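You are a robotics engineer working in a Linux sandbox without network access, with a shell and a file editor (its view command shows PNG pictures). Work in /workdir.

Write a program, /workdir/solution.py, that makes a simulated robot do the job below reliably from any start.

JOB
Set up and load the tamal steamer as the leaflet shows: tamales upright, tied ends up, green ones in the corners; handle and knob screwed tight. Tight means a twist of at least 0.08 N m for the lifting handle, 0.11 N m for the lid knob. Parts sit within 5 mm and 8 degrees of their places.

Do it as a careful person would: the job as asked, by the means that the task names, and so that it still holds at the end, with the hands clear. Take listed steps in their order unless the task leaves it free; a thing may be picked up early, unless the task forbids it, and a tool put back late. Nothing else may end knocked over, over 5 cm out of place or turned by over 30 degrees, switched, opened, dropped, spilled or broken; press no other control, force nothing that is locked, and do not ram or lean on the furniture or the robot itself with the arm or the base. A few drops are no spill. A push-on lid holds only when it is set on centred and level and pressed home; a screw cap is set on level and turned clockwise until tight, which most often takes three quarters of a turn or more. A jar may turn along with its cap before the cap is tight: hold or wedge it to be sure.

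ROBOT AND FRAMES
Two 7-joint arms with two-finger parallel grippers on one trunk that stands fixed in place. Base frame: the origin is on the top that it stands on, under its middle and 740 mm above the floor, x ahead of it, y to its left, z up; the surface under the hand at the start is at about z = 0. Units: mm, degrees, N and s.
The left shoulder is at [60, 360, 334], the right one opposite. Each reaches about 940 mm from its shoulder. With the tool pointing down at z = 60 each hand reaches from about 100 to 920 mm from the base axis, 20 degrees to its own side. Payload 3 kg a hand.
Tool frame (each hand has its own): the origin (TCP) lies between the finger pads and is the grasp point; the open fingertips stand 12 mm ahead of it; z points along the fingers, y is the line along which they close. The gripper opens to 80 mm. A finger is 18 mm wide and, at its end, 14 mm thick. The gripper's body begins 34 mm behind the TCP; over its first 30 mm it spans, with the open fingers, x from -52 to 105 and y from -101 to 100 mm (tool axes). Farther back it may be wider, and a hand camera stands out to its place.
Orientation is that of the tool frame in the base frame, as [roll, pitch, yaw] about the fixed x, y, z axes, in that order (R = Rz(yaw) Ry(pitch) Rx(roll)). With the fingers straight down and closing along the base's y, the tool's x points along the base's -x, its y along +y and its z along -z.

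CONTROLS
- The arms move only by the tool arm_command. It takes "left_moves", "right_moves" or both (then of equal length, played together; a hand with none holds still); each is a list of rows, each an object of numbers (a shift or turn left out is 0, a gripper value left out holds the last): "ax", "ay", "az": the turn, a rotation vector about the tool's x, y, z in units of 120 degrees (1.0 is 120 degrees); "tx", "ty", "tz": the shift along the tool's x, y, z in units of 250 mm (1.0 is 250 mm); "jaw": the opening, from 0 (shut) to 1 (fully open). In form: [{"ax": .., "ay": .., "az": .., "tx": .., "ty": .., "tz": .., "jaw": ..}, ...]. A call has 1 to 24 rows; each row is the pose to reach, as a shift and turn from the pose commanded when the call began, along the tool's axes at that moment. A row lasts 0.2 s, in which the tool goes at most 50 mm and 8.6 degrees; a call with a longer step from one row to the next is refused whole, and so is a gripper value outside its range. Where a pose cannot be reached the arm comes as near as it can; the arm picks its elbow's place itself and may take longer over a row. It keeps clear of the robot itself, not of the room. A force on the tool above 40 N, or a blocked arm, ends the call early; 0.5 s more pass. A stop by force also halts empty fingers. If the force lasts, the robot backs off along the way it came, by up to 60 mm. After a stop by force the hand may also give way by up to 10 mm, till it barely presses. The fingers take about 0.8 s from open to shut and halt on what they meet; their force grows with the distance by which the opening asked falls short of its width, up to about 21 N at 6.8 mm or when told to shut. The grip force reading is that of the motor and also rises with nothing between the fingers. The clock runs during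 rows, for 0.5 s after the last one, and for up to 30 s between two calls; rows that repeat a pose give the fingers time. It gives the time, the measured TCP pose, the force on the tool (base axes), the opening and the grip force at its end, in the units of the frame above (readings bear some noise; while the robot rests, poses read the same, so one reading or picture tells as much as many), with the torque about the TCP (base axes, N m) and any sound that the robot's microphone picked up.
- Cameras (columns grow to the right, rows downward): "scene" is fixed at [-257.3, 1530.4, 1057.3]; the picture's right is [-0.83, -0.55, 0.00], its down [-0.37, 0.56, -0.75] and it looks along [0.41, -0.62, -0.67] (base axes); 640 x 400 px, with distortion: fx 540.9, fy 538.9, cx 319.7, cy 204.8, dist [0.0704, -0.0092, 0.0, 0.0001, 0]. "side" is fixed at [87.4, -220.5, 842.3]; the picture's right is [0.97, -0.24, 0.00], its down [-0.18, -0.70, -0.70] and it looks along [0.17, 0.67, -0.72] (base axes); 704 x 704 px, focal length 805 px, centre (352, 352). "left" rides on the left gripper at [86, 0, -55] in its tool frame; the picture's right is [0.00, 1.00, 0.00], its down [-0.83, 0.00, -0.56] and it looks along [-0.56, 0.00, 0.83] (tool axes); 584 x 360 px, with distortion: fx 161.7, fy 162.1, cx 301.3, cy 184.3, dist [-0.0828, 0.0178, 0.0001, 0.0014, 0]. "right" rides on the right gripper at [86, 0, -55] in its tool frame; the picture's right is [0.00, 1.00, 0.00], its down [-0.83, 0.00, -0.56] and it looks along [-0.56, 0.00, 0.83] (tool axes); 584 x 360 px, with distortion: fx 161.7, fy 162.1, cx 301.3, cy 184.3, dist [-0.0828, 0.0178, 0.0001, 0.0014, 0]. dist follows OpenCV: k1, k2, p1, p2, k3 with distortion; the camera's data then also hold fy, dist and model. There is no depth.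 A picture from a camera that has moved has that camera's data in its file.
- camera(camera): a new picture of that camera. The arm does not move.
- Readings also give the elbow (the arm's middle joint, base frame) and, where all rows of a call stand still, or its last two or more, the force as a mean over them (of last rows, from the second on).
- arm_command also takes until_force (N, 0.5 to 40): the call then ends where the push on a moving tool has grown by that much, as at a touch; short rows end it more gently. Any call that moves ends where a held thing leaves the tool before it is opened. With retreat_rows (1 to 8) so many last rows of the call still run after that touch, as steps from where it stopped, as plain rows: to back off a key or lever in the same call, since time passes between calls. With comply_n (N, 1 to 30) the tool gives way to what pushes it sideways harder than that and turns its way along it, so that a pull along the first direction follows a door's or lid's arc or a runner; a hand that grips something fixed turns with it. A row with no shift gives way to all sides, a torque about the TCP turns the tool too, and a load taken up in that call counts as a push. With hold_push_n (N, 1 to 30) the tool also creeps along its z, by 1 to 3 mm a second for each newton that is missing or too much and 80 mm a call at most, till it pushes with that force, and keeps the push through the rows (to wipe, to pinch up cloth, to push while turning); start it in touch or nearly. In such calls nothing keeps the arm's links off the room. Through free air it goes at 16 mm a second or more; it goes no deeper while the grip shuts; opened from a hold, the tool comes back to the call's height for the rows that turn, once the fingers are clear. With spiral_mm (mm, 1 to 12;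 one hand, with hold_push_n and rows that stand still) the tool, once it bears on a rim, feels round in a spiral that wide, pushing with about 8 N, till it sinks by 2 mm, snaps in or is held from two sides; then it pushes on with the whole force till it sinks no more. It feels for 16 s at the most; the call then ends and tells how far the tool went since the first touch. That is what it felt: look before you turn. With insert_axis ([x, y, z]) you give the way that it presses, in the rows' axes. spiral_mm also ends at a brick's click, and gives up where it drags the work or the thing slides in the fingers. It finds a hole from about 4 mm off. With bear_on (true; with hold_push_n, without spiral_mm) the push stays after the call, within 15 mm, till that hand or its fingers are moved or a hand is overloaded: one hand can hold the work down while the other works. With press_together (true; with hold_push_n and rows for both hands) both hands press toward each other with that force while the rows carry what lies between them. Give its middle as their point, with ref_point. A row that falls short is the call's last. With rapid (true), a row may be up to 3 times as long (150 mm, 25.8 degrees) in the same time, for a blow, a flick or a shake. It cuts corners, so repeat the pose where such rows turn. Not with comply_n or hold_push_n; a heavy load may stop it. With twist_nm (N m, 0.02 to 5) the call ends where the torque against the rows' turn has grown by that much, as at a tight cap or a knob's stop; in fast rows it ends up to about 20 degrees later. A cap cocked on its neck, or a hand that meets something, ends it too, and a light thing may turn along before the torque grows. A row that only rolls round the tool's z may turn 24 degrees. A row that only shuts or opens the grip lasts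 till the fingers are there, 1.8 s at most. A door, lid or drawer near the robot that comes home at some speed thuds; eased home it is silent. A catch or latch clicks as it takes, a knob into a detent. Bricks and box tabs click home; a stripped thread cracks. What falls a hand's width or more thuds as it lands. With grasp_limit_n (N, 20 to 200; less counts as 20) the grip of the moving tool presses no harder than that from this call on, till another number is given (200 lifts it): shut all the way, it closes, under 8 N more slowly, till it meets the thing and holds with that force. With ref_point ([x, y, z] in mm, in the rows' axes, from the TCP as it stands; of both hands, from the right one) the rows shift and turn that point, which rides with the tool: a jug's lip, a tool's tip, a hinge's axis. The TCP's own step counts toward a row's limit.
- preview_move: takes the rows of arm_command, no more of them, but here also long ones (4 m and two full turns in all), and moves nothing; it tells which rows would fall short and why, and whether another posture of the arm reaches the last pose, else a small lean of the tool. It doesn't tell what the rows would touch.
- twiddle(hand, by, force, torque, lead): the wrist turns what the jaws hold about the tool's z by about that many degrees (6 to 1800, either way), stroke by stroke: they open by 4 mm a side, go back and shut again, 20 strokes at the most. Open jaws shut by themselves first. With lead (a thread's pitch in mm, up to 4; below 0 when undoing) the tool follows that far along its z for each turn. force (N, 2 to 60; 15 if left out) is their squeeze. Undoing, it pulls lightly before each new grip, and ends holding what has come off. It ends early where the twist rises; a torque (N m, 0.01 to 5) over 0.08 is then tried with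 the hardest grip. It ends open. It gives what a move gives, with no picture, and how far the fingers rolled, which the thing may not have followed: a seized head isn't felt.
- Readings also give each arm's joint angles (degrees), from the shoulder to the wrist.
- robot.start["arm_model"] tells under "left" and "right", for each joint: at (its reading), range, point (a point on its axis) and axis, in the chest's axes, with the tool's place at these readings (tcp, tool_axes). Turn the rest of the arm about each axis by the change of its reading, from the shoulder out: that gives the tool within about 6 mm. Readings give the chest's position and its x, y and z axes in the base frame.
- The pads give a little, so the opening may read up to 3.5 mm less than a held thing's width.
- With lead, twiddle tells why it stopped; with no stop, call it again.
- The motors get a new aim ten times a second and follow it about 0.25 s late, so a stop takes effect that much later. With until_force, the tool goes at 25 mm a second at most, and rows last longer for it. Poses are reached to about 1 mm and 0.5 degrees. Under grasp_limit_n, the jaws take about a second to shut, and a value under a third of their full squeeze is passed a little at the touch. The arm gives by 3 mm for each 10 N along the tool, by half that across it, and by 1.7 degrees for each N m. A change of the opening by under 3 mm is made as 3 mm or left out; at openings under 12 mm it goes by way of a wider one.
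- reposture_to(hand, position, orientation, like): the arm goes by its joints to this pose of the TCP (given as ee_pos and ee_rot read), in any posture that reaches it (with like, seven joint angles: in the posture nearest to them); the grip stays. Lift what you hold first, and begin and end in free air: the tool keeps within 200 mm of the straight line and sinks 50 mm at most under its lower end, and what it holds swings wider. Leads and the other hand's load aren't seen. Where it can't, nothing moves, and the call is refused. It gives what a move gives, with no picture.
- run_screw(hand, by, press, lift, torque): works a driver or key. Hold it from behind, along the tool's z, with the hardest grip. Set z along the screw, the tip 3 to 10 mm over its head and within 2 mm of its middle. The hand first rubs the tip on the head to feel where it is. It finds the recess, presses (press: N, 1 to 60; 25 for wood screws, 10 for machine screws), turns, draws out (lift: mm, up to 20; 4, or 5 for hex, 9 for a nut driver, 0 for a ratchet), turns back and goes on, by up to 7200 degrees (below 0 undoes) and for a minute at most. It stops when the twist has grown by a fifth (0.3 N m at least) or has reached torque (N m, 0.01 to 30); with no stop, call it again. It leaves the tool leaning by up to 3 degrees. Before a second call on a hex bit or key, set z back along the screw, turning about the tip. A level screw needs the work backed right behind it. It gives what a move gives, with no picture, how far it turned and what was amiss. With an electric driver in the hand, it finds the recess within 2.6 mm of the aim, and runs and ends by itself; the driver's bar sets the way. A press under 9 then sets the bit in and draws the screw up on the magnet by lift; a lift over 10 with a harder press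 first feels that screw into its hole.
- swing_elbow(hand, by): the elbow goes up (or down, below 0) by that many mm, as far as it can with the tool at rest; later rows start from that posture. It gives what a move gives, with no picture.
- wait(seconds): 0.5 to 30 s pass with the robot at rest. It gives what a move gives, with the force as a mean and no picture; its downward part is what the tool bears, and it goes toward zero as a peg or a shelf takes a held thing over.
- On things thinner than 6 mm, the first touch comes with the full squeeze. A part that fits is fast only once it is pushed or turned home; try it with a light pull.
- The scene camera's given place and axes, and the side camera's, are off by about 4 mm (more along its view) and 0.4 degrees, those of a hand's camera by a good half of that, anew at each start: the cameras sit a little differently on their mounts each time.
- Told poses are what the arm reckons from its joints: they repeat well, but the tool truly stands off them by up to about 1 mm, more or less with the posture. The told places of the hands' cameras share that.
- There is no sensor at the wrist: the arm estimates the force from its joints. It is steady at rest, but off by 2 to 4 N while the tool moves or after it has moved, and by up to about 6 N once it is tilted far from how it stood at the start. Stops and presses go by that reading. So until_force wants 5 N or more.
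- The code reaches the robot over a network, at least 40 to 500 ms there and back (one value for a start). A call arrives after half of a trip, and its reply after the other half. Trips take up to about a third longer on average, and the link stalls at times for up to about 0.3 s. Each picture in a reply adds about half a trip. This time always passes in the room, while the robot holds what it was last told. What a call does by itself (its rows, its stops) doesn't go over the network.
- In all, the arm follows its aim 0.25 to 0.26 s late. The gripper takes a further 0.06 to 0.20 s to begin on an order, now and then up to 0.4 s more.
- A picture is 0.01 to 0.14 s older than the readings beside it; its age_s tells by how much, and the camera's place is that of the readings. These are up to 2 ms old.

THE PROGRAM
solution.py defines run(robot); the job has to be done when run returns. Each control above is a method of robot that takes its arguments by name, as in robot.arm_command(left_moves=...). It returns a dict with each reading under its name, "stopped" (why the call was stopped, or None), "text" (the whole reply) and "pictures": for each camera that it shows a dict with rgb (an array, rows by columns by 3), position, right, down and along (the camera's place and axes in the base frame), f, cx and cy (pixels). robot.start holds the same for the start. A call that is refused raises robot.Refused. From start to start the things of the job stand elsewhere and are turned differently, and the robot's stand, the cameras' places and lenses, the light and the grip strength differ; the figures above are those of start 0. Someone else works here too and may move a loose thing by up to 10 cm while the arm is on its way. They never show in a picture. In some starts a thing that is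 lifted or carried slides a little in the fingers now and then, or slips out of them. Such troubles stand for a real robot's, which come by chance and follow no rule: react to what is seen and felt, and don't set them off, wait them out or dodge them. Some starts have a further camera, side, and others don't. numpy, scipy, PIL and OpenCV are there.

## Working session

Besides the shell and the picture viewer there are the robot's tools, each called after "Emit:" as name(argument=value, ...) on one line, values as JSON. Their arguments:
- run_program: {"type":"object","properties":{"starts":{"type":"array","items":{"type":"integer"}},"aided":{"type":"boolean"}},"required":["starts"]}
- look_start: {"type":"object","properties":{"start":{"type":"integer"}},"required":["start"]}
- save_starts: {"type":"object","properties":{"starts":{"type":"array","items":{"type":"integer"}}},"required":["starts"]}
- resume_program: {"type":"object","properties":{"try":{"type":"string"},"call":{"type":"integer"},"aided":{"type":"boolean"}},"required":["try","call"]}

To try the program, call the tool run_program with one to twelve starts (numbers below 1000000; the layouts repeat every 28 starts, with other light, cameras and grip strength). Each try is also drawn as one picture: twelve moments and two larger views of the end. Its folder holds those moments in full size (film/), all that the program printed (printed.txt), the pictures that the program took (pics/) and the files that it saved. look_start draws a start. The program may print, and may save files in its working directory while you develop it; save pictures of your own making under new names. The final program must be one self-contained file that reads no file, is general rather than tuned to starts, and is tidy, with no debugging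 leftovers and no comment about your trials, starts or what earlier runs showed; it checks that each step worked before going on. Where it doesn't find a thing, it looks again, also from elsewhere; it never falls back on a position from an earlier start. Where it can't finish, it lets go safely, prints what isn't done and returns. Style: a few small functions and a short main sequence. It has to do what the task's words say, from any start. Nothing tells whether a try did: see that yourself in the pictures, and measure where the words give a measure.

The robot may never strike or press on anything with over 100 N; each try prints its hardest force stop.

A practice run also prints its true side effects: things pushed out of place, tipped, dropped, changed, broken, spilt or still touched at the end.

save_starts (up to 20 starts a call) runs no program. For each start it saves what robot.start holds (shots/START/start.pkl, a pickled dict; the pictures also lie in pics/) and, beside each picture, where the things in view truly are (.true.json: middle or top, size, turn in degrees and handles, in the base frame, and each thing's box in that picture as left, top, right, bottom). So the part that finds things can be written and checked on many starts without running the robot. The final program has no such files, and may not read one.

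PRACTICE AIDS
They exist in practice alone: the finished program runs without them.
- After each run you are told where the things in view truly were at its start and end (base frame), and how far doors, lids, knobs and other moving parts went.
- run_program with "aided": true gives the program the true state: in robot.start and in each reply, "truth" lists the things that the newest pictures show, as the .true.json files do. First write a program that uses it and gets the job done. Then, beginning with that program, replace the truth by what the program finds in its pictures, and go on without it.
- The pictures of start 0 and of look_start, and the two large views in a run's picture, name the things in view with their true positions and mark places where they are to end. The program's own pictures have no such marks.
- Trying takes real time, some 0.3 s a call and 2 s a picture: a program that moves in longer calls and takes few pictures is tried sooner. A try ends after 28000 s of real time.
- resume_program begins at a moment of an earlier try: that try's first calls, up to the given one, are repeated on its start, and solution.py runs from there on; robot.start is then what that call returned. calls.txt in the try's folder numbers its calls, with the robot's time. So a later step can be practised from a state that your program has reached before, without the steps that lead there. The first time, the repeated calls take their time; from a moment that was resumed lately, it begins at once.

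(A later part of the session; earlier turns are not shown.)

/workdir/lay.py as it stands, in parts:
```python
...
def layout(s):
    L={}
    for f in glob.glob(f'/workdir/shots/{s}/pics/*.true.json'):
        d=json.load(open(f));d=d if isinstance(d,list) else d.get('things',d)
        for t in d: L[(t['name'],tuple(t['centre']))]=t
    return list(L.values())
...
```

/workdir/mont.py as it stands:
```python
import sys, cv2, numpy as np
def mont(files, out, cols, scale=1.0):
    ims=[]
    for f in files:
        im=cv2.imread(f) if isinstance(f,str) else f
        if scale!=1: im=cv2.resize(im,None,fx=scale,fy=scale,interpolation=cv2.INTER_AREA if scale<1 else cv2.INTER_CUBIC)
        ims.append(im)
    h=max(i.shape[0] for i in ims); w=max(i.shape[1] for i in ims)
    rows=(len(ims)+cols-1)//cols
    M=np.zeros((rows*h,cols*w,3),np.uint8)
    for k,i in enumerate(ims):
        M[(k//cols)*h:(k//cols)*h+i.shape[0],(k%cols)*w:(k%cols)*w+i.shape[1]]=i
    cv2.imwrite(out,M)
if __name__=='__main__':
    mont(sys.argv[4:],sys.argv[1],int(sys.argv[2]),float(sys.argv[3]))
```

```bash
cd /workdir && cat src/see.py
```

```text
# Pictures

def ramp(value, zero, one):
    return np.clip((value - zero) / (one - zero), 0, 1)


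def sample(image, pixels):
    pixels = np.asarray(pixels, np.float32).reshape(len(pixels), -1, 2)
    return cv2.remap(image, pixels, None, cv2.INTER_LINEAR, borderMode=cv2.BORDER_CONSTANT)


class View:
    """One picture of the hand camera, with colours relative to the table's."""

    def __init__(self, picture, tool, opening, mount, table):
        self.picture, self.tool = picture, tool
        self.matrix = np.array([[picture["f"], 0, picture["cx"]], [0, picture["fy"], picture["cy"]], [0, 0, 1.0]])
        self.remount(mount)
        self.r, self.g, self.b = cv2.split(np.float32(np.asarray(picture["rgb"]) / table))
        self.free = np.zeros_like(self.r)
        self.free[2:int(picture["cy"] + 0.72 * picture["fy"]), 2:-2] = 1
        for side in (1, -1):
            for part in FINGER:
                corners = self.project(tool[0] + ((part + [0, opening / 2, 0]) * [1, side, 1]) @ tool[1].T)
                cv2.fillConvexPoly(self.free, cv2.convexHull(np.int32(corners.round())), 0)

    def remount(self, mount):
        told = np.array([self.picture[axis] for axis in ("right", "down", "along")], float)
        self.place = self.picture["position"] + mount[:3] @ told
        self.axes = Rotation.from_rotvec(mount[3:], degrees=True).as_matrix() @ told

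    def flat(self, points):
        seen = (points - self.place) @ self.axes.T
        return np.clip(seen[..., :2] / np.maximum(seen[..., 2:], 1e-3), -4, 4)

    def project(self, points):
        x, y = np.moveaxis(self.flat(points), -1, 0)
        k1, k2, p1, p2, k3 = self.picture["dist"]
        rr = x * x + y * y
        gain = 1 + rr * (k1 + rr * (k2 + rr * k3))
        bent = [x * gain + 2 * p1 * x * y + p2 * (rr + 2 * x * x), y * gain + p1 * (rr + 2 * y * y) + 2 * p2 * x * y]
        return np.stack(bent, -1) * self.matrix.diagonal()[:2] + self.matrix[:2, 2]

    def plan(self, feature, centre, half, pitch=1.0):
        """The feature as seen from straight above on the level of centre, and the place of each cell."""
        ticks = np.arange(-int(half / pitch), int(half / pitch) + 1) * pitch
        points = np.stack(np.meshgrid(ticks, ticks, [0.0], indexing="ij"), -1)[:, :, 0] + centre[:3]
        return sample(feature, self.project(points)), points

    def values(self, feature, points):
        return sample(feature, self.project(points))


def ratio(low, high):
    return (low + 0.02) / (high + 0.02)


def blue(view):
    return ramp(ratio(view.r, view.b), 0.8, 0.55) * ramp(ratio(view.g, view.b), 1.0, 0.85)


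def red(view):
    return ramp(ratio(view.g, view.r), 0.6, 0.45)


def green(view):
    leaf = ramp(ratio(view.r, view.g), 1.0, 0.88) * ramp(ratio(view.b, view.g), 0.9, 0.75)
    return cv2.morphologyEx(leaf, cv2.MORPH_CLOSE, np.ones((7, 7), np.uint8))


def corn(view):
    hue = ratio(view.g, view.r)
    return ramp(hue, 0.8, 0.88) * ramp(hue, 1.1, 1.02) * ramp(ratio(view.b, view.g), 0.92, 0.82)


def wood(view):
    return ramp(ratio(view.b, view.r), 0.8, 0.65) * ramp(ratio(view.g, view.r), 0.92, 0.84) * (1 - red(view))


def black(view):
    return ramp(np.maximum(view.r, view.b) / np.percentile(view.g[view.free > 0], 75), 0.6, 0.4)


def thin_dark(image, size):
    around = cv2.morphologyEx(image, cv2.MORPH_CLOSE, cv2.getStructuringElement(cv2.MORPH_ELLIPSE, (size, size)))
    return (around - image) / (around + 0.05)


def dim(view):
    return -view.r


def leafy(view):
    return 2 * view.g - view.r - view.b


def outline(view, solids, pose):
    """Model points on the visible silhouette of convex solids, with their outward directions in the picture."""
    flats = [np.float32(view.flat(placed(solid, pose))) for solid in solids]
    orders = [cv2.convexHull(flat, returnPoints=False)[:, 0] for flat in flats]
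    points, normals = [], []
    for k, solid in enumerate(solids):
        loop = solid[np.r_[orders[k], orders[k][0]]]
        length = np.r_[0, np.cumsum(np.linalg.norm(np.diff(view.project(placed(loop, pose)), axis=0), axis=1))]
        marks = np.arange(0, length[-1], max(1.5, length[-1] / 300))
        here, ahead = (np.stack([np.interp(marks + d, length, c) for c in loop.T], 1) for d in (0, 0.3))
        pixels = view.project(placed(here, pose))
        along = view.project(placed(ahead, pose)) - pixels
        keep = sample(view.free, pixels)[:, 0] > 0.99
        for other in set(range(len(solids))) - {k}:
            hull = flats[other][orders[other]]
            keep &= [cv2.pointPolygonTest(hull, tuple(p), True) < -0.004 for p in view.flat(placed(here, pose))]
        points.append(here[keep])
        normals.append((along[:, ::-1] * [1, -1] / (np.linalg.norm(along, axis=1, keepdims=True) + 1e-9))[keep])
    return np.vstack(points), np.vstack(normals)


def steepest_drop(feature, pixels, normals, reach):
    offsets = np.arange(-reach, reach + 0.1, 0.25)
    rays = pixels[:, None] + offsets[:, None] * normals[:, None]
    drop = sample(feature, rays - 0.75 * normals[:, None]) - sample(feature, rays + 0.75 * normals[:, None])
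    best = np.argmax(drop * np.exp(-0.5 * (offsets / reach) ** 2), 1)
    weight = np.maximum(drop, 0) ** 3 * (abs(offsets - offsets[best, None]) <= 1.25) + 1e-12
    return (weight * offsets).sum(1) / weight.sum(1), drop[np.arange(len(drop)), best]


def fit(view, feature, solids, pose, free=(0, 1), reaches=(7, 4, 2.5)):
    """Lays a model's silhouette on the places where the feature drops. Gives the pose and the share that agrees."""
    pose, free = np.array(pose, float), list(free)
    for reach in reaches:
        points, normals = outline(view, solids, pose)
        if len(points) < 20:
            return pose, 0.0
        pixels = view.project(placed(points, pose))
        offset, drop = steepest_drop(feature, pixels, normals, reach)
        sure = ramp(drop, 0.02, max(0.05, np.median(drop)))

        def misses(values):
            pose[free] = values[1:]
            return ((view.project(placed(points, pose)) - pixels) * normals).sum(1) + values[0] - offset

        guess = np.r_[0, pose[free]]
        best = least_squares(lambda v: np.r_[sure * misses(v), 2 * v[0], 0.02 * (v - guess)], guess, loss="cauchy", f_scale=reach / 6)
        agreed = np.mean((abs(misses(best.x)) < 1.2) & (drop > 0.03))
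    return pose, agreed


def template(solid_list, yaw, pitch):
    """Weights that reward a band inside a model's outline, seen from above, and punish one outside it."""
    half = int(max(np.linalg.norm(solid[:, :2], axis=1).max() for solid in solid_list) / pitch) + 8
    shape = np.zeros((2 * half + 1, 2 * half + 1), np.uint8)
    for solid in solid_list:
        corners = placed(solid, [0, 0, 0, yaw])[:, 1::-1] / pitch + half
        cv2.fillConvexPoly(shape, cv2.convexHull(np.int32(corners.round())), 1)
    inside, outside = (cv2.distanceTransform(side, cv2.DIST_L2, 3) for side in (shape, 1 - shape))
    inside, outside = (inside > 1) & (inside < 9), (outside > 1) & (outside < 6)
    return inside / inside.sum() - outside / outside.sum()


def candidates(view, thing, near, half, pitch=2.0):
    """Poses at which the thing's colour fills its outline, the best first."""
    mask, points = view.plan(thing.colour(view) * view.free, at(near, near[2] + thing.level), half + 110, pitch)
    scores = np.array([cv2.filter2D(mask, -1, template(thing.rough, yaw, pitch), borderType=cv2.BORDER_CONSTANT) for yaw in thing.yaws])
    best = scores.max(0) * (np.abs(points[..., :2] - near[:2]).max(2) <= half)
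    for _ in range(8):
        cell = np.unravel_index(np.argmax(best), best.shape)
        if best[cell] < 0.4:
            return
        yield np.r_[at(points[cell], near[2]), thing.yaws[np.argmax(scores[(slice(None), *cell)])]]
        best[np.linalg.norm(points - points[cell], axis=2) < 42] = 0


def find_all(view, thing, near, half):
    """Poses at which the thing's outline fits the picture and each of its solids shows its colour."""
    free = (0, 1, 3) if len(thing.yaws) > 1 else (0, 1)
    colour, found = thing.colour(view), []
    for guess in candidates(view, thing, near, half):
        pose, agreed = fit(view, thing.edge(view), thing.solids, guess, free)
        filled = min(view.values(colour, placed((solid + solid.mean(0)) / 2, pose)).mean() for solid in thing.solids)
        if agreed > 0.6 and filled > 0.55 and all(apart(pose, other) > 30 for other in found):
            found.append(pose)
    return found


def find_pot(view, near, half):
    """The pot's middle from its rim, and its yaw from its two grips."""
    bars = np.array([[side * x, y, 81.4] for side in (1, -1) for x, y in [(120, -14), (120, 0), (120, 14), (111, 27), (111, -27)]])
    lines = thin_dark(view.r, 11) * view.free
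    for pose in candidates(view, POT, at(near, 0), half):
        pose = fit(view, dim(view), POT.rough, pose)[0]
        match = [view.values(lines, placed(bars, np.r_[pose[:3], yaw])).mean() for yaw in range(-90, 90)]
        pose, agreed = fit(view, dim(view), POT.solids, np.r_[pose[:3], np.argmax(match) - 90], (0, 1, 3), (4, 2.5, 2.5))
        if max(match) > 0.25 and agreed > 0.5:
            return pose
    return None


def find_lid(view, near, half):
    """The lid by its outline and its bare boss; from close by, the boss gives the middle."""
    for pose in find_all(view, LID, near, half):
        if view.values(blue(view), placed(circle(4, 58), pose)).mean() < 0.6 < view.values(blue(view), placed(circle(25, 53), pose)).mean():
            centre, agreed = fit(view, view.r - 0.3 * view.b, BOSS, pose, reaches=(6, 3, 2))
            return centre if agreed > 0.6 else pose
    return None


def stands_free(view, pose, radius, z):
    return view.values(black(view) + 1 - view.free, placed(circle(radius, z), pose)).mean() < 0.4


def find_handle(view, near, half):
    for pose in find_all(view, HANDLE, at(near, 0), half):
        if stands_free(view, pose, 26, 68) and view.values(wood(view), placed(circle(15, 8), pose)).mean() > 0.25:
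            return pose
    return None


def find_knob(view, near, half):
    return next((pose for pose in find_all(view, KNOB, near, half) if stands_free(view, pose, 34, 20)), None)


def find_stand(view, near, half):
    """The middle of the two red dividers in their stand."""
    for pose in candidates(view, RED_PAIR, at(near, 0), half):
        pose, agreed = fit(view, RED_PAIR.edge(view), RED_PAIR.solids, pose, (0, 1, 3), (10, 7, 4, 2.5))
        if agreed > 0.4:
            return pose
    return None


def find_top_edge(view, near, silver):
    """A standing divider seen from right above: a bright line with two slots, or a red line with two ends."""
    feature = view.g if silver else view.r - view.g
    stations, across = np.arange(-40, 41, 2.0) * (1 if silver else 1.6), np.arange(-12, 12.1, 0.25)
    grid = np.stack(np.meshgrid(stations, across, [0.0], indexing="ij"), -1)[:, :, 0]
    strip = view.values(feature, placed(grid, near))
    ridge = cv2.blur(strip, (9, 1)) - np.maximum(*(np.roll(cv2.blur(strip, (9, 1)), shift, 1) for shift in (14, -14)))
    offsets = across[16:-16][np.argmax(ridge[:, 16:-16], 1)]
    line = least_squares(lambda v: v[0] + v[1] * stations - offsets, [np.median(offsets), 0], loss="cauchy", f_scale=0.4)
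    if np.mean(abs(line.fun) < 1) < 0.7:
        return None
    pose = np.r_[placed(np.array([0, line.x[0], 0]), near), near[3] + np.degrees(line.x[1])]
    ticks, shifts = np.arange(-100, 100.1, 0.25), np.arange(-14, 14.01, 0.1)
    profile = cv2.GaussianBlur(view.values(feature, placed(np.outer(ticks, [1, 0, 0]), pose)), (1, 9), 0)[:, 0]
    level = np.log(np.maximum(profile, 0) + 0.1)
    marks = [(19, 0.5), (23.5, -1), (28, 0.5)] if silver else [(75, 1), (77, -1)]
    score = sum(weight * np.interp(shifts + side * x, ticks, level) for x, weight in marks for side in (1, -1))
    if score.max() < 0.25:
        return None
    weight = np.maximum(score - 0.7 * score.max(), 0) * (abs(shifts - shifts[np.argmax(score)]) < 2.5)
    return np.r_[pose[:3] + heading(pose[3]) * np.average(shifts, weights=weight), pose[3]]


def guess_rack(view, near, half):
    """The pose and apparent scale at which the rack's rings of holes cover most dark spots."""
    grey, points = view.plan(view.g, near, half + 75)
    spots = view.plan(view.free, near, half + 75)[0] * thin_dark(grey, 9)
    options = []
    for scale in np.arange(0.92, 1.07, 0.02):
        radius = np.hypot(*np.mgrid[-75:76, -75:76]) / scale
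        kernel = np.cos((radius - 21.2) * 2 * np.pi / 13.7) * (radius > 14.4) * (radius < 69.2)
        score = cv2.filter2D(spots, -1, kernel, borderType=cv2.BORDER_CONSTANT)
        options.append((score.max(), scale, np.argmax(score)))
    _, scale, cell = max(options)
    poses = [np.r_[points.reshape(-1, 3)[cell], yaw] for yaw in range(180)]
    return max(poses, key=lambda p: sample(spots, (placed(scale * HOLES, p) - points[0, 0])[:, 1::-1]).sum()), scale


def find_rack(view, near, half):
    """The rack's pose, with the numbers and the pixels of the holes that were seen."""
    pose, scale = guess_rack(view, near, half)
    values = np.r_[pose[[0, 1, 3]], scale]
    patch = box((-4, 4), (-4, 4), (0, 0), 0.5)
    patch = patch[np.linalg.norm(patch, axis=1) < 4.2]

    def holes(v):
        return placed(v[3] * HOLES, [v[0], v[1], near[2], v[2]])

    for _ in range(3):
        cells = holes(values)[:, None] + patch
        grey = view.values(view.g, cells)
        weight = np.maximum(np.percentile(grey, 45, axis=1, keepdims=True) - grey, 1e-6)
        found = (cells * weight[..., None]).sum(1) / weight.sum(1)[:, None]
        good = (grey.min(1) < 0.85 * np.percentile(grey, 75, axis=1)) & (view.values(view.free, cells).min(1) > 0.99)
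        if good.sum() < 30:
            return None
        values = least_squares(lambda v: (holes(v) - found)[good].ravel(), values, loss="cauchy", f_scale=0.4).x
    good &= np.linalg.norm(holes(values) - found, axis=1) < 1.2
    pose[[0, 1, 3]] = values[:3]
    return (pose, good, view.project(found[good])) if good.sum() >= 30 else None


def solve_mount(views, sightings):
    """The camera's error on its mount that makes all sightings of the rack agree."""
    pose = sightings[-1][0]

    def misses(values):
        holes = placed(HOLES, [values[6], values[7], pose[2], values[8]])
        errors = [0.3 * values[:3], 3 * values[3:6]]
        for view, (own, good, pixels) in zip(views, sightings):
            view.remount(values[:6])
            twin = holes if np.cos(np.radians(own[3] - pose[3])) > 0 else 2 * holes.mean(0) - holes
            errors.append((view.project(twin[good]) - pixels).ravel())
        return np.concatenate(errors)

    best = least_squares(misses, np.r_[np.zeros(6), pose[[0, 1, 3]]], loss="soft_l1", f_scale=0.3)
    return best.x[:6], np.median(abs(misses(best.x)))


# The parts, in millimetres

Thing = namedtuple("Thing", "solids rough level colour edge yaws")

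FINGER = [box((-10, 10), (-1, 16), (-10, 13)), np.vstack([box((-11, 11), (0, 20), (-8, -4)), box((-14, 14), (10, 44), (-34, -30))])]
HOLES = np.vstack([circle(21.2 + 13.7 * ring, 0, 10 + 6 * ring) for ring in range(4)])
POT_BODY = [lathe((90, 2), (94.2, 96.4), (91.8, 98.8), count=96)]
POT_GRIPS = [tube([side * x0, y0, 81.4], [side * x1, y1, 81.4], 3.3) for side in (1, -1)
             for x0, y0, x1, y1 in [(95, 27.5, 112, 27.5), (95, -27.5, 112, -27.5), (120, -19.5, 120, 19.5)]]
LID_SOLIDS = [lathe((86, 0), (96, 8.4), (96, 11.4)), lathe((85.3, 12), (85.3, 42.8), (10, 54))]
BOSS = [lathe((8.7, 56.2), (8.7, 58.2)), lathe((2.2, 55), (2.2, 68))]
HANDLE_HEAD = [lathe((11.7, 55.5), (11.7, 72.4), (8.7, 76))]
KNOB_SOLIDS = [lathe((10.7, 0), (10.7, 14)), lathe((16.5, 15.4), (16.5, 26), (15, 27.5))]
RED_PLATES = [box((-76, 76), (y - 1.5, y + 1.5), (25, 60)) for y in (-17, 17)]
UPRIGHT = [lathe((15.8, 0), (18.1, 5), (18.6, 42), (17.8, 57), (15.8, 67), (8.4, 79), count=24, flatten=0.85),
           lathe((8.4, 79), (13, 97.5), count=24, flatten=0.82)]
LYING = [solid[:, ::-1] + [-49, 0, 14.5] for solid in UPRIGHT]

POT = Thing(POT_BODY + POT_GRIPS, POT_BODY, 97, blue, dim, [0])
LID = Thing(LID_SOLIDS, LID_SOLIDS[1:], 43, blue, dim, [0])
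HANDLE = Thing(HANDLE_HEAD, HANDLE_HEAD, 68, black, dim, [0])
KNOB = Thing(KNOB_SOLIDS, KNOB_SOLIDS, 22, black, dim, [0])
RED_PAIR = Thing(RED_PLATES, [np.vstack(RED_PLATES)], 55, red, lambda view: view.r - 1.5 * view.g, range(-90, 90, 6))


def tamal(colour, upright):
    if upright:
        return Thing(UPRIGHT, UPRIGHT, 60, colour, leafy, range(0, 180, 30))
    return Thing(LYING, LYING, 18, colour, leafy, range(-180, 180, 10))
```

```bash
cd /workdir && cat vt.py && cat t6.py && cat solution.py && ls runs
```

```text
import pickle,numpy as np,cv2
exec(open('/workdir/src/arm.py').read());exec(open('/workdir/src/see.py').read())
from mont import mont
def table_of(c):
    rgb=np.asarray(c['rgb'])[:220].reshape(-1,3).astype(float);s=rgb.sum(1)
    m=(s>np.percentile(s,55))&(s<np.percentile(s,85))
    return np.median(rgb[m],0)
def load(s,run='022'):
    L=pickle.load(open(f'/workdir/runs/{run}_start{s}/log.pkl','rb'));return L
def V(e,mount=np.zeros(6),table=None):
    return View(e['pic'],(np.array(e['pos'],float),turn('xyz',e['rot'])),e['width'],mount,table if table is not None else table_of(e['pic']))
def tr(e,n): return sorted([t for t in e['truth'] if n in t['name']],key=lambda t:t['centre'][1])
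def tag(L,t): return [e for e in L if e['tag']==t]
def draw(v,solids,pose,scale=3,pad=25,crop=True):
    im=cv2.resize(np.ascontiguousarray(np.asarray(v.picture['rgb'])[:,:,::-1]),None,fx=scale,fy=scale,interpolation=cv2.INTER_CUBIC)
    p,n=outline(v,solids,pose);px=v.project(placed(p,pose))
    for q in px[::2]: cv2.circle(im,tuple(np.int32(np.round((q+.5)*scale-.5))),1,(0,255,255),-1)
    if crop and len(px):
        lo=np.maximum(px.min(0)-pad,0)*scale;hi=(px.max(0)+pad)*scale
        im=im[int(lo[1]):int(hi[1]),int(lo[0]):int(hi[0])]
    return im
import os
M=pickle.load(open('/workdir/mounts.pkl','rb')) if os.path.exists('/workdir/mounts.pkl') else {}
def views(s,*tags):
    return [(e,V(e,*M[s])) for e in load(s) if e['tag'] in tags]
def rect(v,c,half,pitch):
    ch=[v.plan(np.float32(np.asarray(v.picture['rgb'])[:,:,k]),np.array(c,float),half,pitch)[0] for k in (2,1,0)]
    return np.uint8(np.clip(np.dstack(ch),0,255))
def shape_fit(model,p0,items,free=(0,1),reach=4,it=6,prior=0.05):
    """items: list of (list of (view,feature), pose)"""
    p0=np.array(p0,float);p=p0.copy();poses=[np.array(q,float) for _,q in items];free=list(free)
    for k in range(it):
        sol=model(p);obs=[]
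        big=[np.concatenate([s]+[(s2-s)/0.01 for s2 in [model(p+0.01*np.eye(len(p))[j])[i] for j in range(len(p))]],1) for i,s in enumerate(sol)]
        for n,(vf,_) in enumerate(items):
            for v,f in vf:
                pts,nor=outline2(v,big,poses[n])
                if len(pts)<8: continue
                px=v.project(placed(pts[:,:3],poses[n]));off,drop=steepest_drop(f,px,nor,reach if k<it-2 else 2.5)
                obs.append((n,v,pts,nor,px,off,ramp(drop,0.02,max(0.05,np.median(drop)))))
        def f(x):
            d=x[:len(p)];o=[prior*(p+d-p0)]
            for n,v,pts,nor,px,off,w in obs:
                q=poses[n].copy();q[free]=x[len(p)+n*len(free):][:len(free)]
                P=pts[:,:3]+np.einsum('ijk,j->ik',pts[:,3:].reshape(len(pts),-1,3),d)
                o.append(w*(((v.project(placed(P,q))-px)*nor).sum(1)-off))
            return np.concatenate(o)
        r=least_squares(f,np.r_[np.zeros(len(p)),np.concatenate([q[free] for q in poses])],loss='cauchy',f_scale=0.5)
        p=p+r.x[:len(p)]
        for n,q in enumerate(poses): q[free]=r.x[len(p)+n*len(free):][:len(free)]
    return p,poses,np.median(abs(r.fun))
import inspect,re
_src=open('/workdir/src/see.py').read();_a=_src.index('def outline');_b=_src.index('def steepest_drop')
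exec(_src[_a:_b].replace('def outline','def outline2').replace('placed(','placed3('))
def placed3(p,q): return placed(p[:,:3],q)
def tube(a,b,r):
    ball=np.vstack([circle(r*np.cos(t),r*np.sin(t),12) for t in (-1.2,-.6,0,.6,1.2)])
    return np.vstack([ball+a,ball+b])
from vt import *
import time
np.set_printoptions(suppress=True)
def d(p,t,off=0,per=360): return None if p is None else np.round(np.r_[p[:2]-t['centre'][:2],wrap(p[3]-t['yaw']-off,0,per)],1).tolist()
for s in (0,6,9,12,16,19,22,30):
    print('==',s);t0=time.time()
    for e,v in views(s,'A','pot90','pot-90','pot0'): print(' pot',e['tag'],d(find_pot(v,np.array([330,450,0]),300),tr(e,'pot')[0],90,180),end='')
    for e,v in views(s,'B','lid'): print(' lid',e['tag'],d(find_lid(v,np.array([330,800,0]),330),tr(e,'lid')[0],0,1e-3),end='')
    print()
    for e,v in views(s,'B','handle','stand'): print(' handle',e['tag'],d(find_handle(v,np.array([330,800,0]),330),tr(e,'handle')[0],0,1e-3),end='')
    for e,v in views(s,'B','stand'): print(' stand',e['tag'],np.round(find_stand(v,np.array([330,800,0]),330),1),end='')
    print()
    for e,v in views(s,'small','knob','stand','A'):
        k=find_knob(v,np.array([130,600,0]),130);print(' knob',e['tag'],k if k is None else k[:2].round(1),end='')
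    print()
    ev=views(s,'stand','div')
    if ev:
        y0=50*(s==19)
        for (e,v),y,sil in ((ev[0],734,1),(ev[1],700,1),(ev[0],768,0),(ev[2],802,0)):
            p=find_top_edge(v,np.array([343,y+y0+2,60,1.]),sil);print(' edge',p if p is None else p.round(1)[[0,1,3]],end='')
        print()
    for e,v in views(s,'A','board'):
        for n,c in (('banana',green),('corn',corn)):
            F=sorted(find_all(v,tamal(c,False),np.array([310,270,14]),220),key=lambda p:p[1]);T=tr(e,n)
            print(' ',e['tag'],n,len(F),[d(p,min(T,key=lambda t:apart(t['centre'],p)),90) for p in F])
    print('  time',round(time.time()-t0,1))
import cv2
import numpy as np
from scipy.optimize import least_squares
from scipy.spatial.transform import Rotation

UP = np.array([0.0, 0.0, 1.0])
CAMERA_MOUNT = np.array([86.0, 0.0, -55.0])
OVERHEAD = 34.0


class Trouble(Exception):
    pass


def turn(axis, degrees):
    return Rotation.from_euler(axis, degrees, degrees=True).as_matrix()


def heading(yaw):
    return np.array([np.cos(np.radians(yaw)), np.sin(np.radians(yaw)), 0.0])


def at(point, z):
    return np.array([point[0], point[1], z], float)


def tool_axes(yaw, lean):
    return turn("z", yaw) @ turn("y", lean) @ np.diag([-1.0, 1.0, -1.0])


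class Arm:
    def __init__(self, robot, side):
        self.robot, self.side, self.yaw = robot, side, 0.0
        self.reply = robot.start
        self.adopt(1.0)

    def read(self, name):
        return self.reply[f"{self.side}_{name}"]

    def measured(self):
        return np.array(self.read("ee_pos"), float), turn("xyz", self.read("ee_rot"))

    def adopt(self, share):
        pos, rot = self.measured()
        if share < 1:
            gap = Rotation.from_matrix(self.rot.T @ rot).as_rotvec()
            self.pos = self.pos + share * (pos - self.pos)
            self.rot = self.rot @ Rotation.from_rotvec(share * gap).as_matrix()
            return
        self.pos, self.rot, self.goal = pos, rot, pos
        yaw = np.degrees(np.arctan2(-rot[0, 1], rot[1, 1]))
        self.yaw += (yaw - self.yaw + 180) % 360 - 180
        self.lean = np.degrees(np.arctan2(rot[2, 0], -rot[2, 2]))

    def row(self, pos, rot):
        shift = self.rot.T @ (pos - self.pos) / 250
        twist = Rotation.from_matrix(self.rot.T @ rot).as_rotvec(degrees=True) / 120
        return dict(zip(("tx", "ty", "tz", "ax", "ay", "az"), map(float, [*shift, *twist])))

    def send(self, rows, **options):
        self.reply = self.robot.arm_command(**{f"{self.side}_moves": rows}, **options)
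        return self.reply["stopped"]

    def move(self, pos=None, yaw=None, lean=None, jaw=None, step=40, **options):
        here = np.r_[self.goal, self.yaw, self.lean]
        there = np.r_[self.goal if pos is None else pos, self.yaw if yaw is None else yaw, self.lean if lean is None else lean]
        way = there - here
        count = max(1, int(np.ceil(max(np.linalg.norm(way[:3]) / step, np.hypot(*way[3:]) / 7.5))))
        path = [here + way * (k + 1) / count for k in range(count)]
        for first in range(0, count, 22):
            part = path[first:first + 22]
            rows = [self.row(p[:3], tool_axes(*p[3:])) for p in part]
            if jaw is not None:
                rows[0]["jaw"] = jaw / 80
            stopped = self.send(rows, **options)
            self.goal = self.pos = part[-1][:3]
            self.yaw, self.lean = part[-1][3:]
            self.rot = tool_axes(self.yaw, self.lean)
            pos, rot = self.measured()
            if stopped:
                self.adopt(1.0)
                return stopped
            if np.linalg.norm(pos - self.pos) > 5 or np.trace(rot.T @ self.rot) < 2.997:
                print(self.reply['text'][-700:])
                self.adopt(1.0)
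                raise Trouble("the arm fell short of a pose")
            self.adopt(0.3)
        return None

    def jaws(self, opening):
        return self.send([{"jaw": opening / 80}])
import pickle
LOG=[]
def snap(a,tag):
    r=a.robot.camera(camera='left');c=r['pictures']['left']
    LOG.append(dict(tag=tag,pic=c,truth=r.get('truth'),pos=a.read('ee_pos'),rot=a.read('ee_rot'),q=a.read('joint angles'),width=a.read('gripper_width')))
    pickle.dump(LOG,open('log.pkl','wb'));return r
def over(a,xy,h,yaw):
    a.move(at(xy,h)-tool_axes(yaw,OVERHEAD)@CAMERA_MOUNT,yaw,OVERHEAD,jaw=80)
def N(r,n): return sorted([t for t in r['truth'] if n in t['name']],key=lambda t:t['centre'][1])
def ground(c,uv,z):
    K=np.array([[c['f'],0,c['cx']],[0,c['fy'],c['cy']],[0,0,1.]])
    n=cv2.undistortPoints(np.array(uv,float).reshape(-1,1,2),K,np.array(c['dist'],float)).reshape(-1,2)
    d=np.c_[n,np.ones(len(n))]@np.array([c['right'],c['down'],c['along']]);p=np.array(c['position'])
    return p+d*((z-p[2])/d[:,2])[:,None]
def run(robot):
    a=Arm(robot,'left');b=Arm(robot,'right')
    b.move(at(b.goal,380));b.move([420,-360,380])
    a.move(at(a.goal,330));a.move([380,600,330])
    over(a,(330,330),360,0);rA=snap(a,'A')
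    over(a,(330,800),400,-90);rB=snap(a,'B')
    rack=N(rB,'rack')[0]['centre'];lid=N(rB,'lid')[-1]['centre'];pot=N(rA,'pot')[0]['centre']
    a.move(at(rack,200),0,0);snap(a,'rack_high')
    over(a,rack,215,0);snap(a,'rack_over')
    a.move(at(rack,110),-90,0);snap(a,'rack-90');a.move(None,90);snap(a,'rack90');a.move(at(rack,100),0);snap(a,'rack0')
    a.move(at(rack,170));a.move([200,700,170]);r=snap(a,'small')
    c=r['pictures']['left'];g=np.array(c['rgb']).max(2);m=(g<0.3*np.median(g)).astype(np.uint8);m[225:]=0
    n,l,st,ce=cv2.connectedComponentsWithStats(m);P=ground(c,ce,24)
    ok=[k for k in range(1,n) if 80<P[k,0]<230 and 560<P[k,1]<760 and 250<st[k,4]<1200]
    h=N(rB,'handle')[0]['centre'];a.move(at(h,115),jaw=50);snap(a,'handle');a.move(at(h,170))
    if ok:
        K=P[ok[0]];a.move(at(K,170));a.move(at(K,100));snap(a,'knob100');a.move(at(K,65));snap(a,'knob');a.move(at(K,170))
    D=N(rB,'divider')
    over(a,(340,D[1]['centre'][1]+17),250,0);snap(a,'stand')
    for d in (D[0],D[3]):
        a.move([304,d['centre'][1],150],0,0,jaw=20);snap(a,'div')
    a.move([304,D[3]['centre'][1],100]);snap(a,'divlow');a.move(at(a.goal,200))
    a.move(at(lid,200),jaw=60);a.move(at(lid,120));snap(a,'lid');a.move(at(lid,220))
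    a.move(at(pot,220),jaw=80);a.move(at(pot,175),90);snap(a,'pot90');a.move(None,0);snap(a,'pot0');a.move(None,-90);snap(a,'pot-90');a.move(at(pot,250),0)
    over(a,(330,270),270,0);r=snap(a,'board')
    for t in (N(r,'banana')[0],N(r,'corn')[2]):
        w=t['yaw']+90;g=at(np.array(t['centre'])+41*heading(w),31);a.move(g+[45,0,110],w,40,jaw=40);a.move(g+[30,0,60]);snap(a,'tamal');a.move(g+[45,0,140])
003_start0
004_start0
004_start9
005_start9
006_start9
007_start9
008_start9
009_start9
010_start9
011_start9
012_start9
013_start0
014_start0
015_start0
015_start3
016_start11
016_start14
016_start3
016_start5
017_start11
017_start14
017_start3
018_start11
018_start14
018_start3
019_start0
020_start0
022_start0
022_start12
022_start16
022_start19
022_start22
022_start30
022_start6
022_start9
```

```bash
cd /workdir && cat explib.py && for f in s5.py s6.py s7.py s8.py s9.py; do echo "#### $f"; cat $f; done
```

```text
import numpy as np
from scipy.spatial.transform import Rotation as Rot
DOWN=np.diag([-1.,1,-1])
def pose(r,h='left'):
    return np.array(r[h+'_ee_pos'],float),Rot.from_euler('xyz',r[h+'_ee_rot'],degrees=True).as_matrix()
def rot(ax,a): return Rot.from_euler(ax,a,degrees=True).as_matrix()
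def O(yaw=0,tilt=0): return rot('z',yaw)@rot('y',tilt)@DOWN
def ang(A,B): return np.degrees(Rot.from_matrix(A.T@B).magnitude())
class Arm:
    def __init__(s,robot,h='left'):
        s.robot=robot;s.h=h;s.r=robot.start;s.p,s.R=pose(s.r,h)
    def rows(s,pts,jaw=None):
        out=[]
        for p,R in pts:
            t=s.R.T@(p-s.p)/250; a=np.degrees(Rot.from_matrix(s.R.T@R).as_rotvec())/120
            row=dict(tx=t[0],ty=t[1],tz=t[2],ax=a[0],ay=a[1],az=a[2])
            row={k:float(v) for k,v in row.items()}
            if jaw is not None: row['jaw']=jaw/80
            out.append(row)
        return out
    def go(s,p,R=None,jaw=None,step=40,turn=8,**kw):
        p=np.array(p,float);R=s.R if R is None else R
        rv=Rot.from_matrix(s.R.T@R).as_rotvec()
        n=max(1,int(np.ceil(max(np.linalg.norm(p-s.p)/step,np.degrees(np.linalg.norm(rv))/turn))))
        pts=[(s.p+(p-s.p)*k/n,s.R@Rot.from_rotvec(rv*k/n).as_matrix()) for k in range(1,n+1)]
        while pts:
            ch,pts=pts[:20],pts[20:]
            s.r=s.robot.arm_command(**{s.h+'_moves':s.rows(ch,jaw)},**kw)
            s.p,s.R=ch[-1]
            mp,mR=pose(s.r,s.h)
            if s.r['stopped']:
                print('STOP',s.r['stopped'][:90]);s.p,s.R=mp,mR;break
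            if np.linalg.norm(mp-s.p)>6 or ang(mR,s.R)>3:
                print(s.r['text']);raise RuntimeError('short')
        return s.r
    def sync(s,r): s.r=r;s.p,s.R=pose(r,s.h)
    def show(s,tag='',q=False):
        r=s.r;h=s.h
        print(tag,'t',r['clock'],'cmd',np.round(s.p,1),'pos',r[h+'_ee_pos'],r[h+'_ee_rot'],'F',r[h+'_force'],'T',r[h+'_torque'],'w',r[h+'_gripper_width'],r[h+'_grip_force'],r[h+'_joint angles'] if q else '')
    def look(s):
        return s.robot.camera(camera=s.h)
def T(r,name,k=0):
    return np.array([t for t in r['truth'] if t['name']==name][k]['centre'])
def tr(r,*names):
    for t in r.get('truth',[]):
        if any(n in t['name'] for n in names): print('   TRUE',t['name'],t['centre'],t['yaw'],t['tilt'],t['foot_top_z'])
def extra(r):
    ls=[l for l in r['text'].split('\n') if not l.startswith(('left_','right_','chest','clock'))]
    print('   TEXT',ls,[k for k in r if k not in('stopped','text','clock','pictures','truth') and not k.startswith(('left_','right_','chest'))])
def camrel(r,h='left'):
    p,R=pose(r,h);c=r['pictures'][h];return np.round(R.T@(c['position']-p),2),np.round(R.T@c['along'],4)
def get(r,name):
    return [t for t in r['truth'] if t['name']==name][0]
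def rack_in(a):
    rack=T(a.robot.start,'steaming rack')
    a.go([rack[0],rack[1],120],DOWN,jaw=40)
    r=a.look();rack=T(r,'steaming rack');pot=T(a.robot.start,'tamal steamer pot')
    a.go([rack[0],rack[1],100]);a.go([rack[0],rack[1],55]);a.go(a.p,jaw=0);a.show('grip')
    a.go([rack[0],rack[1],200]);a.go([pot[0],pot[1],200]);a.go([pot[0],pot[1],90]);a.go([pot[0],pot[1],66],step=4,until_force=6);a.show('down')
    a.go(a.p,jaw=20);extra(a.r);a.go([pot[0],pot[1],170],jaw=50);r=a.look();tr(r,'rack','pot')
    return T(r,'steaming rack')
def handle_over(a,rk):
    a.go([195,780,140]);h=T(a.look(),'lifting handle');a.go([h[0],h[1],68]);a.go(a.p,jaw=0);a.show('grip')
    a.go([195,780,200]);a.go([rk[0],rk[1],200],O(140));a.go([rk[0],rk[1],128]);h=T(a.look(),'lifting handle');print(h,rk)
    a.go(a.p+[rk[0]-h[0],rk[1]-h[1],0])
def notes(r): return [l for l in r['text'].split('\n') if not l.startswith(('left','right','chest','clock'))]
def settle(a,p,R,n=3):
    for k in range(n):
        mp,mR=pose(a.r,a.h)
        e=np.array(p)-mp
        if np.linalg.norm(e)<0.25 and ang(mR,R)<0.15: break
        a.go(a.p+e,R@mR.T@a.R)
def screw(a,xy,z,width,press=10,y0=140):
    robot=a.robot;tot=0
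    for stroke in range(7):
        r=robot.arm_command(left_moves=[dict(az=15*(i+1)/120) for i in range(18)],hold_push_n=press,twist_nm=0.15);a.sync(r)
        a.show('stroke');print(notes(r))
        if r['stopped']:
            o=[]
            for k in range(6):
                r=robot.arm_command(left_moves=[dict(az=2/120),dict(az=4/120)],hold_push_n=press);o.append((r['left_torque'][2],r['left_force'][2]))
            print('nudges',o)
            if np.mean([x[0] for x in o])>0.25: break
        r=robot.arm_command(left_moves=[dict(tz=-3/250)]);r=robot.arm_command(left_moves=[dict(jaw=(width+10)/80)]);a.sync(r)
        a.go([xy[0],xy[1],z],O(5));a.go(a.p,O(y0));a.go(a.p,jaw=0)
    r=robot.arm_command(left_moves=[dict(tz=-3/250)]);r=robot.arm_command(left_moves=[dict(jaw=(width+10)/80)]);a.sync(r)
    a.go([xy[0],xy[1],z+60],O(0))
#### s5.py
import sys;sys.path.insert(0,'/workdir')
from kin import *
from explib import O
rg=np.array(S['arm_model']['right']['range'])
def ikm(p,R,q0,h='right'):
    rg=np.array(S['arm_model'][h]['range']);mid=rg.mean(1);half=(rg[:,1]-rg[:,0])/2
    def f(q):
        P,Oo=fk(q,h)
        return np.r_[P-p,Rot.from_matrix(Oo@R.T).as_rotvec()*300,((q-mid)/half)**4*3,(q-q0)*0.01]
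    r=least_squares(f,np.clip(q0,rg[:,0]+1,rg[:,1]-1),bounds=(rg[:,0],rg[:,1]))
    return r.x,np.linalg.norm(r.fun[:6]),np.min(np.minimum(r.x-rg[:,0],rg[:,1]-r.x))
if __name__=='__main__':
  for H in ([450,170,150],[450,230,150],[420,280,170],[480,120,150]):
    for yaw in (0,20,40,60,90):
      for lean in (10,25):
        q=np.array(S['arm_model']['right']['at']);q,e,m=ikm(np.array([350,240,100]),O(0,lean),q)
        for k in range(1,7):
            q,e,m=ikm(np.array([350,240,100])+(np.array(H)-[350,240,100])*k/6,O(yaw*k/6,lean-15*k),q)
        print(H,yaw,lean,np.round(q),round(e,1),round(m),np.round(fk(q,'right',True)[2][[3,5]]).tolist())
#### s6.py
from s5 import *
q00=np.array([0,-10,0,140,0,50,0.])
for P,w,l in (([270,400,30],-7,40),([235,187,30],-14,40),([330,126,30],6,40),([463,348,30],-19,40),([260,341,30],20,40),([420,160,30],4,40),([250,390,30],35,20)):
    q,e,m=ikm(np.array(P),O(w,l),q00,'left');print('pick',P,np.round(q),round(e,1),round(m),np.round(fk(q,'left',True)[2][[3,5]]).tolist())
for H in ([400,160,100],[450,200,100],[500,220,100],[550,200,100],[420,280,100],[480,300,100]):
    for yaw in (-90,-60,-30,0,30,60,90):
        q,e,m=ikm(np.array([400,240,100]),O(0,40),q00,'left')
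        for k in range(1,7):
            q,e,m=ikm(np.array([400,240,100])+(np.array(H)-[400,240,100])*k/6,O(yaw*k/6,40-15*k),q,'left')
        print(H,yaw,np.round(q),round(e,1),round(m),np.round(fk(q,'left',True)[2][[3,5]]).tolist())
#### s7.py
from lay import *
from explib import O
def box(x,y,z,d=8):
    g=[np.linspace(a,b,max(2,int(np.ceil((b-a)/d))+1)) for a,b in (x,y,z)]
    return np.stack(np.meshgrid(*g),-1).reshape(-1,3)
HAND=np.vstack([box((-32,32),(-101,101),(-100,-34)),box((-52,-32),(-20,20),(-90,-38)),box((60,112),(-21,21),(-80,-43))])
def potd(P,c,yaw):
    q=P[:,:2]-c;r=np.linalg.norm(q,axis=1)
    d=np.hypot(np.maximum(r-94.5,0),np.maximum(P[:,2]-98,0))
    return d.min()
for s in range(28):
    L=layout(s);p=named(L,'pot')[0];o=[]
    for n in ('banana','corn'):
      for t in named(L,n)[-2:]:
        w=t['yaw']+90;u=np.array([np.cos(np.radians(w)),np.sin(np.radians(w)),0]);g=np.array(t['centre'])+u*41;g[2]=31
        o.append(n[0]+' '+' '.join('%3d'%potd(g+HAND@O(w,l).T,np.array(p['centre'][:2]),0) for l in (20,40)))
    print(s,' | '.join(o))
#### s8.py
from kin import *
from explib import O
from lay import *
rg=np.array(S['arm_model']['left']['range'])
print([ (s,named(layout(s),'pot')[0]['centre'][:2],int(np.hypot(*(np.array(named(layout(s),'pot')[0]['centre'][:2])-[60,360])))) for s in range(28)])
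def swung(r,z,q2guess,q3):
    # fix q3, solve the rest
    p=np.array([60+r,360,z]);R=O(0,0)
    def f(x):
        P,Oo=fk([x[0],x[1],q3,x[2],x[3],x[4],x[5]]);return np.r_[(P-p),Rot.from_matrix(Oo@R.T).as_rotvec()*300]
    s=least_squares(f,q2guess);return s.x,np.linalg.norm(s.fun)
def byelbow(r,z,side):
    p=np.array([60+r,360,z]);R=O(0,0);q=np.array([-60*np.sign(side),30,60*np.sign(side),160,0,30,0.])
    def f(q):
        P,Oo,pts,_=fk(q,all=True);return np.r_[(P-p),Rot.from_matrix(Oo@R.T).as_rotvec()*300,(pts[3][1]-360-side)]
    s=least_squares(f,q);return s.x.round().astype(int).tolist(),fk(s.x,all=True)[2][3].round().astype(int).tolist(),round(np.linalg.norm(s.fun))
for z in (24,117,185):
  for r in (200,220,240,260,290):
    print(z,r,*[byelbow(r,z,sd) for sd in (150,250,290)])
#### s9.py
import pickle,numpy as np
from geo import *
for s in (0,6,9,12,16,19,22,30):
    L=pickle.load(open(f'runs/022_start{s}/log.pkl','rb'));e=L[0];c=e['pic'];im=np.array(c['rgb']).astype(float)
    def col(P):
        uv=np.round(project(c,np.array(P,float))).astype(int).reshape(-1,2)
        return np.median(np.concatenate([im[v-1:v+2,u-1:u+2].reshape(-1,3) for u,v in uv]),0)
    T=np.median(im[:230].reshape(-1,3)[np.argsort(im[:230].sum(2).ravel())[int(.55*230*584):int(.9*230*584)]],0)
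    N=lambda n:[np.array(t['centre']) for t in e['truth'] if n in t['name']]
    corn=N('corn');gr=N('banana');p=N('pot')[0]
    o=dict(table=col([[130,180,0],[120,520,0],[500,200,0]]),corn=col(np.array(corn)+[-20,0,14]),green=col(np.array(gr)+[-25,0,14]),board=col((np.array(corn[:3])+corn[1:4])/2*[1,1,0]+[50,0,14]),pot=col([p+[0,-92,0]]),red=col([[340,802,40]]),leaf=col([[600,400,60]]))
    print(s,T,' '.join(f'{k} {np.round(v/T,2)}' for k,v in o.items()))
```

View /workdir/start0/pics/000_scene.png

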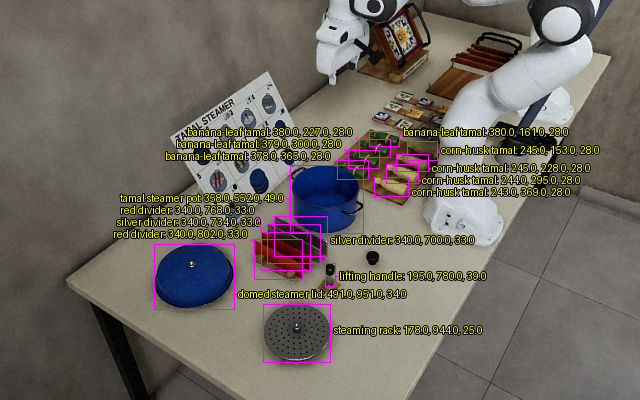

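```bash
cd /workdir && cat lay.py kin.py mont.py && python3 -c "
from lay import *
import json
L=layout(0)
print(json.dumps(L,default=str)[:3000])
"
```

```text
import json,glob,numpy as np
def layout(s):
    L={}
    for f in glob.glob(f'/workdir/shots/{s}/pics/*.true.json'):
        d=json.load(open(f));d=d if isinstance(d,list) else d.get('things',d)
        for t in d: L[(t['name'],tuple(t['centre']))]=t
    return list(L.values())
def named(L,n): return sorted([t for t in L if n in t['name']],key=lambda t:t['centre'][1])
import numpy as np,pickle
from scipy.spatial.transform import Rotation as Rot
from scipy.optimize import least_squares
S=pickle.load(open('/workdir/shots/0/start.pkl','rb'))
def fk(q,h='left',all=False):
    m=S['arm_model'][h];R=np.eye(3);t=np.zeros(3);pts=[];axs=[]
    for k in range(7):
        p=np.array(m['point'][k]);a=np.array(m['axis'][k])
        pts.append(R@p+t+[0,0,334]);axs.append(R@a)
        Q=Rot.from_rotvec(a/np.linalg.norm(a)*np.radians(q[k]-m['at'][k])).as_matrix()
        t=t+R@(p-Q@p);R=R@Q
    P=R@np.array(m['tcp'])+t+[0,0,334];O=R@np.array(m['tool_axes']).T
    return (P,O,np.array(pts),np.array(axs)) if all else (P,O)
def ik(p,R,q0,h='left',w=0.02):
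    rg=np.array(S['arm_model'][h]['range']);q0=np.clip(q0,rg[:,0]+1,rg[:,1]-1)
    def f(q):
        P,O=fk(q,h)
        return np.r_[P-p,Rot.from_matrix(O@R.T).as_rotvec()*300,(q-q0)*w]
    r=least_squares(f,q0,bounds=(rg[:,0],rg[:,1]))
    return r.x,np.linalg.norm(r.fun[:6])
import sys, cv2, numpy as np
def mont(files, out, cols, scale=1.0):
    ims=[]
    for f in files:
        im=cv2.imread(f) if isinstance(f,str) else f
        if scale!=1: im=cv2.resize(im,None,fx=scale,fy=scale,interpolation=cv2.INTER_AREA if scale<1 else cv2.INTER_CUBIC)
        ims.append(im)
    h=max(i.shape[0] for i in ims); w=max(i.shape[1] for i in ims)
    rows=(len(ims)+cols-1)//cols
    M=np.zeros((rows*h,cols*w,3),np.uint8)
    for k,i in enumerate(ims):
        M[(k//cols)*h:(k//cols)*h+i.shape[0],(k%cols)*w:(k%cols)*w+i.shape[1]]=i
    cv2.imwrite(out,M)
if __name__=='__main__':
    mont(sys.argv[4:],sys.argv[1],int(sys.argv[2]),float(sys.argv[3]))
[{"name": "tamal steamer pot", "centre": [358.0, 552.0, 49.0], "size": [189.0, 247.0, 98.0], "yaw": -101.0, "tilt": 0, "foot_top_z": [0.0, 98.0], "box": [319, 18, 428, 161]}, {"name": "steaming rack", "centre": [178.0, 944.0, 25.0], "size": [153.0, 149.0, 50.0], "yaw": -111.0, "tilt": 0, "foot_top_z": [0.0, 50.0], "box": [542, -211, 944, 44]}, {"name": "silver divider", "centre": [340.0, 734.0, 33.0], "size": [169.0, 3.0, 54.0], "yaw": 0.0, "tilt": 0, "foot_top_z": [6.0, 60.0], "box": [421, 43, 478, 137]}, {"name": "red divider", "centre": [340.0, 802.0, 33.0], "size": [152.0, 3.0, 54.0], "yaw": 0.0, "tilt": 0, "foot_top_z": [6.0, 60.0], "box": [450, 50, 512, 134]}, {"name": "silver divider", "centre": [340.0, 700.0, 33.0], "size": [169.0, 3.0, 54.0], "yaw": 0.0, "tilt": 0, "foot_top_z": [6.0, 60.0], "box": [405, 43, 461, 136]}, {"name":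 "red divider", "centre": [340.0, 768.0, 33.0], "size": [152.0, 3.0, 54.0], "yaw": 0.0, "tilt": 0, "foot_top_z": [6.0, 60.0], "box": [436, 50, 493, 134]}, {"name": "banana-leaf tamal", "centre": [378.0, 365.0, 28.0], "size": [36.0, 29.0, 98.0], "yaw": -93.0, "tilt": 90, "foot_top_z": [14.0, 43.0], "box": [271, 85, 289, 132]}, {"name": "banana-leaf tamal", "centre": [379.0, 300.0, 28.0], "size": [36.0, 29.0, 98.0], "yaw": -88.0, "tilt": 90, "foot_top_z": [14.0, 43.0], "box": [238, 85, 261, 132]}, {"name": "banana-leaf tamal", "centre": [380.0, 227.0, 28.0], "size": [36.0, 29.0, 98.0], "yaw": -91.0, "tilt": 90, "foot_top_z": [14.0, 43.0], "box": [206, 86, 232, 133]}, {"name": "banana-leaf tamal", "centre": [380.0, 161.0, 28.0], "size": [36.0, 29.0, 98.0], "yaw": -86.0, "tilt": 90, "foot_top_z": [14.0, 43.0], "box": [176, 87, 209, 134]}, {"name": "corn-husk tamal", "centre": [243.0, 369.0, 28.0], "size": [36.0, 29.0, 98.0], "yaw": -87.0, "tilt": 90, "foot_top_z": [14.0, 43.0], "box": [263, -4, 288, 65]}, {"name": "corn-husk tamal", "centre": [244.0, 295.0, 28.0], "size": [36.0, 29.0, 98.0], "yaw": -92.0, "tilt": 90, "foot_top_z": [14.0, 43.0], "box": [222, -3, 252, 67]}, {"name": "corn-husk tamal", "centre": [245.0, 228.0, 28.0], "size": [36.0, 29.0, 98.0], "yaw": -89.0, "tilt": 90, "foot_top_z": [14.0, 43.0], "box": [182, -2, 222, 70]}, {"name": "corn-husk tamal", "centre": [245.0, 153.0, 28.0], "size": [36.0, 29.0, 98.0], "yaw": -94.0, "tilt": 90, "foot_top_z": [14.0, 43.0], "box": [144, -2, 186, 72]}, {"name": "domed steamer lid", "centre": [491.0, 951.0, 34.0], "size": [192.0, 192.0, 68.0], "yaw": -107.0, "tilt": 0, "foot_top_z": [0.0, 68.0], "box": [447, 118, 532, 184]}, {"name": "lifting handle", "centre": [195.0, 780.0, 39.0], "size": [24.0, 23.0, 74.0], "yaw": -90.0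, "tilt": 0, "foot_top_z": [2.0, 76.0], "box": [494, -53, 588, 11]}]
```

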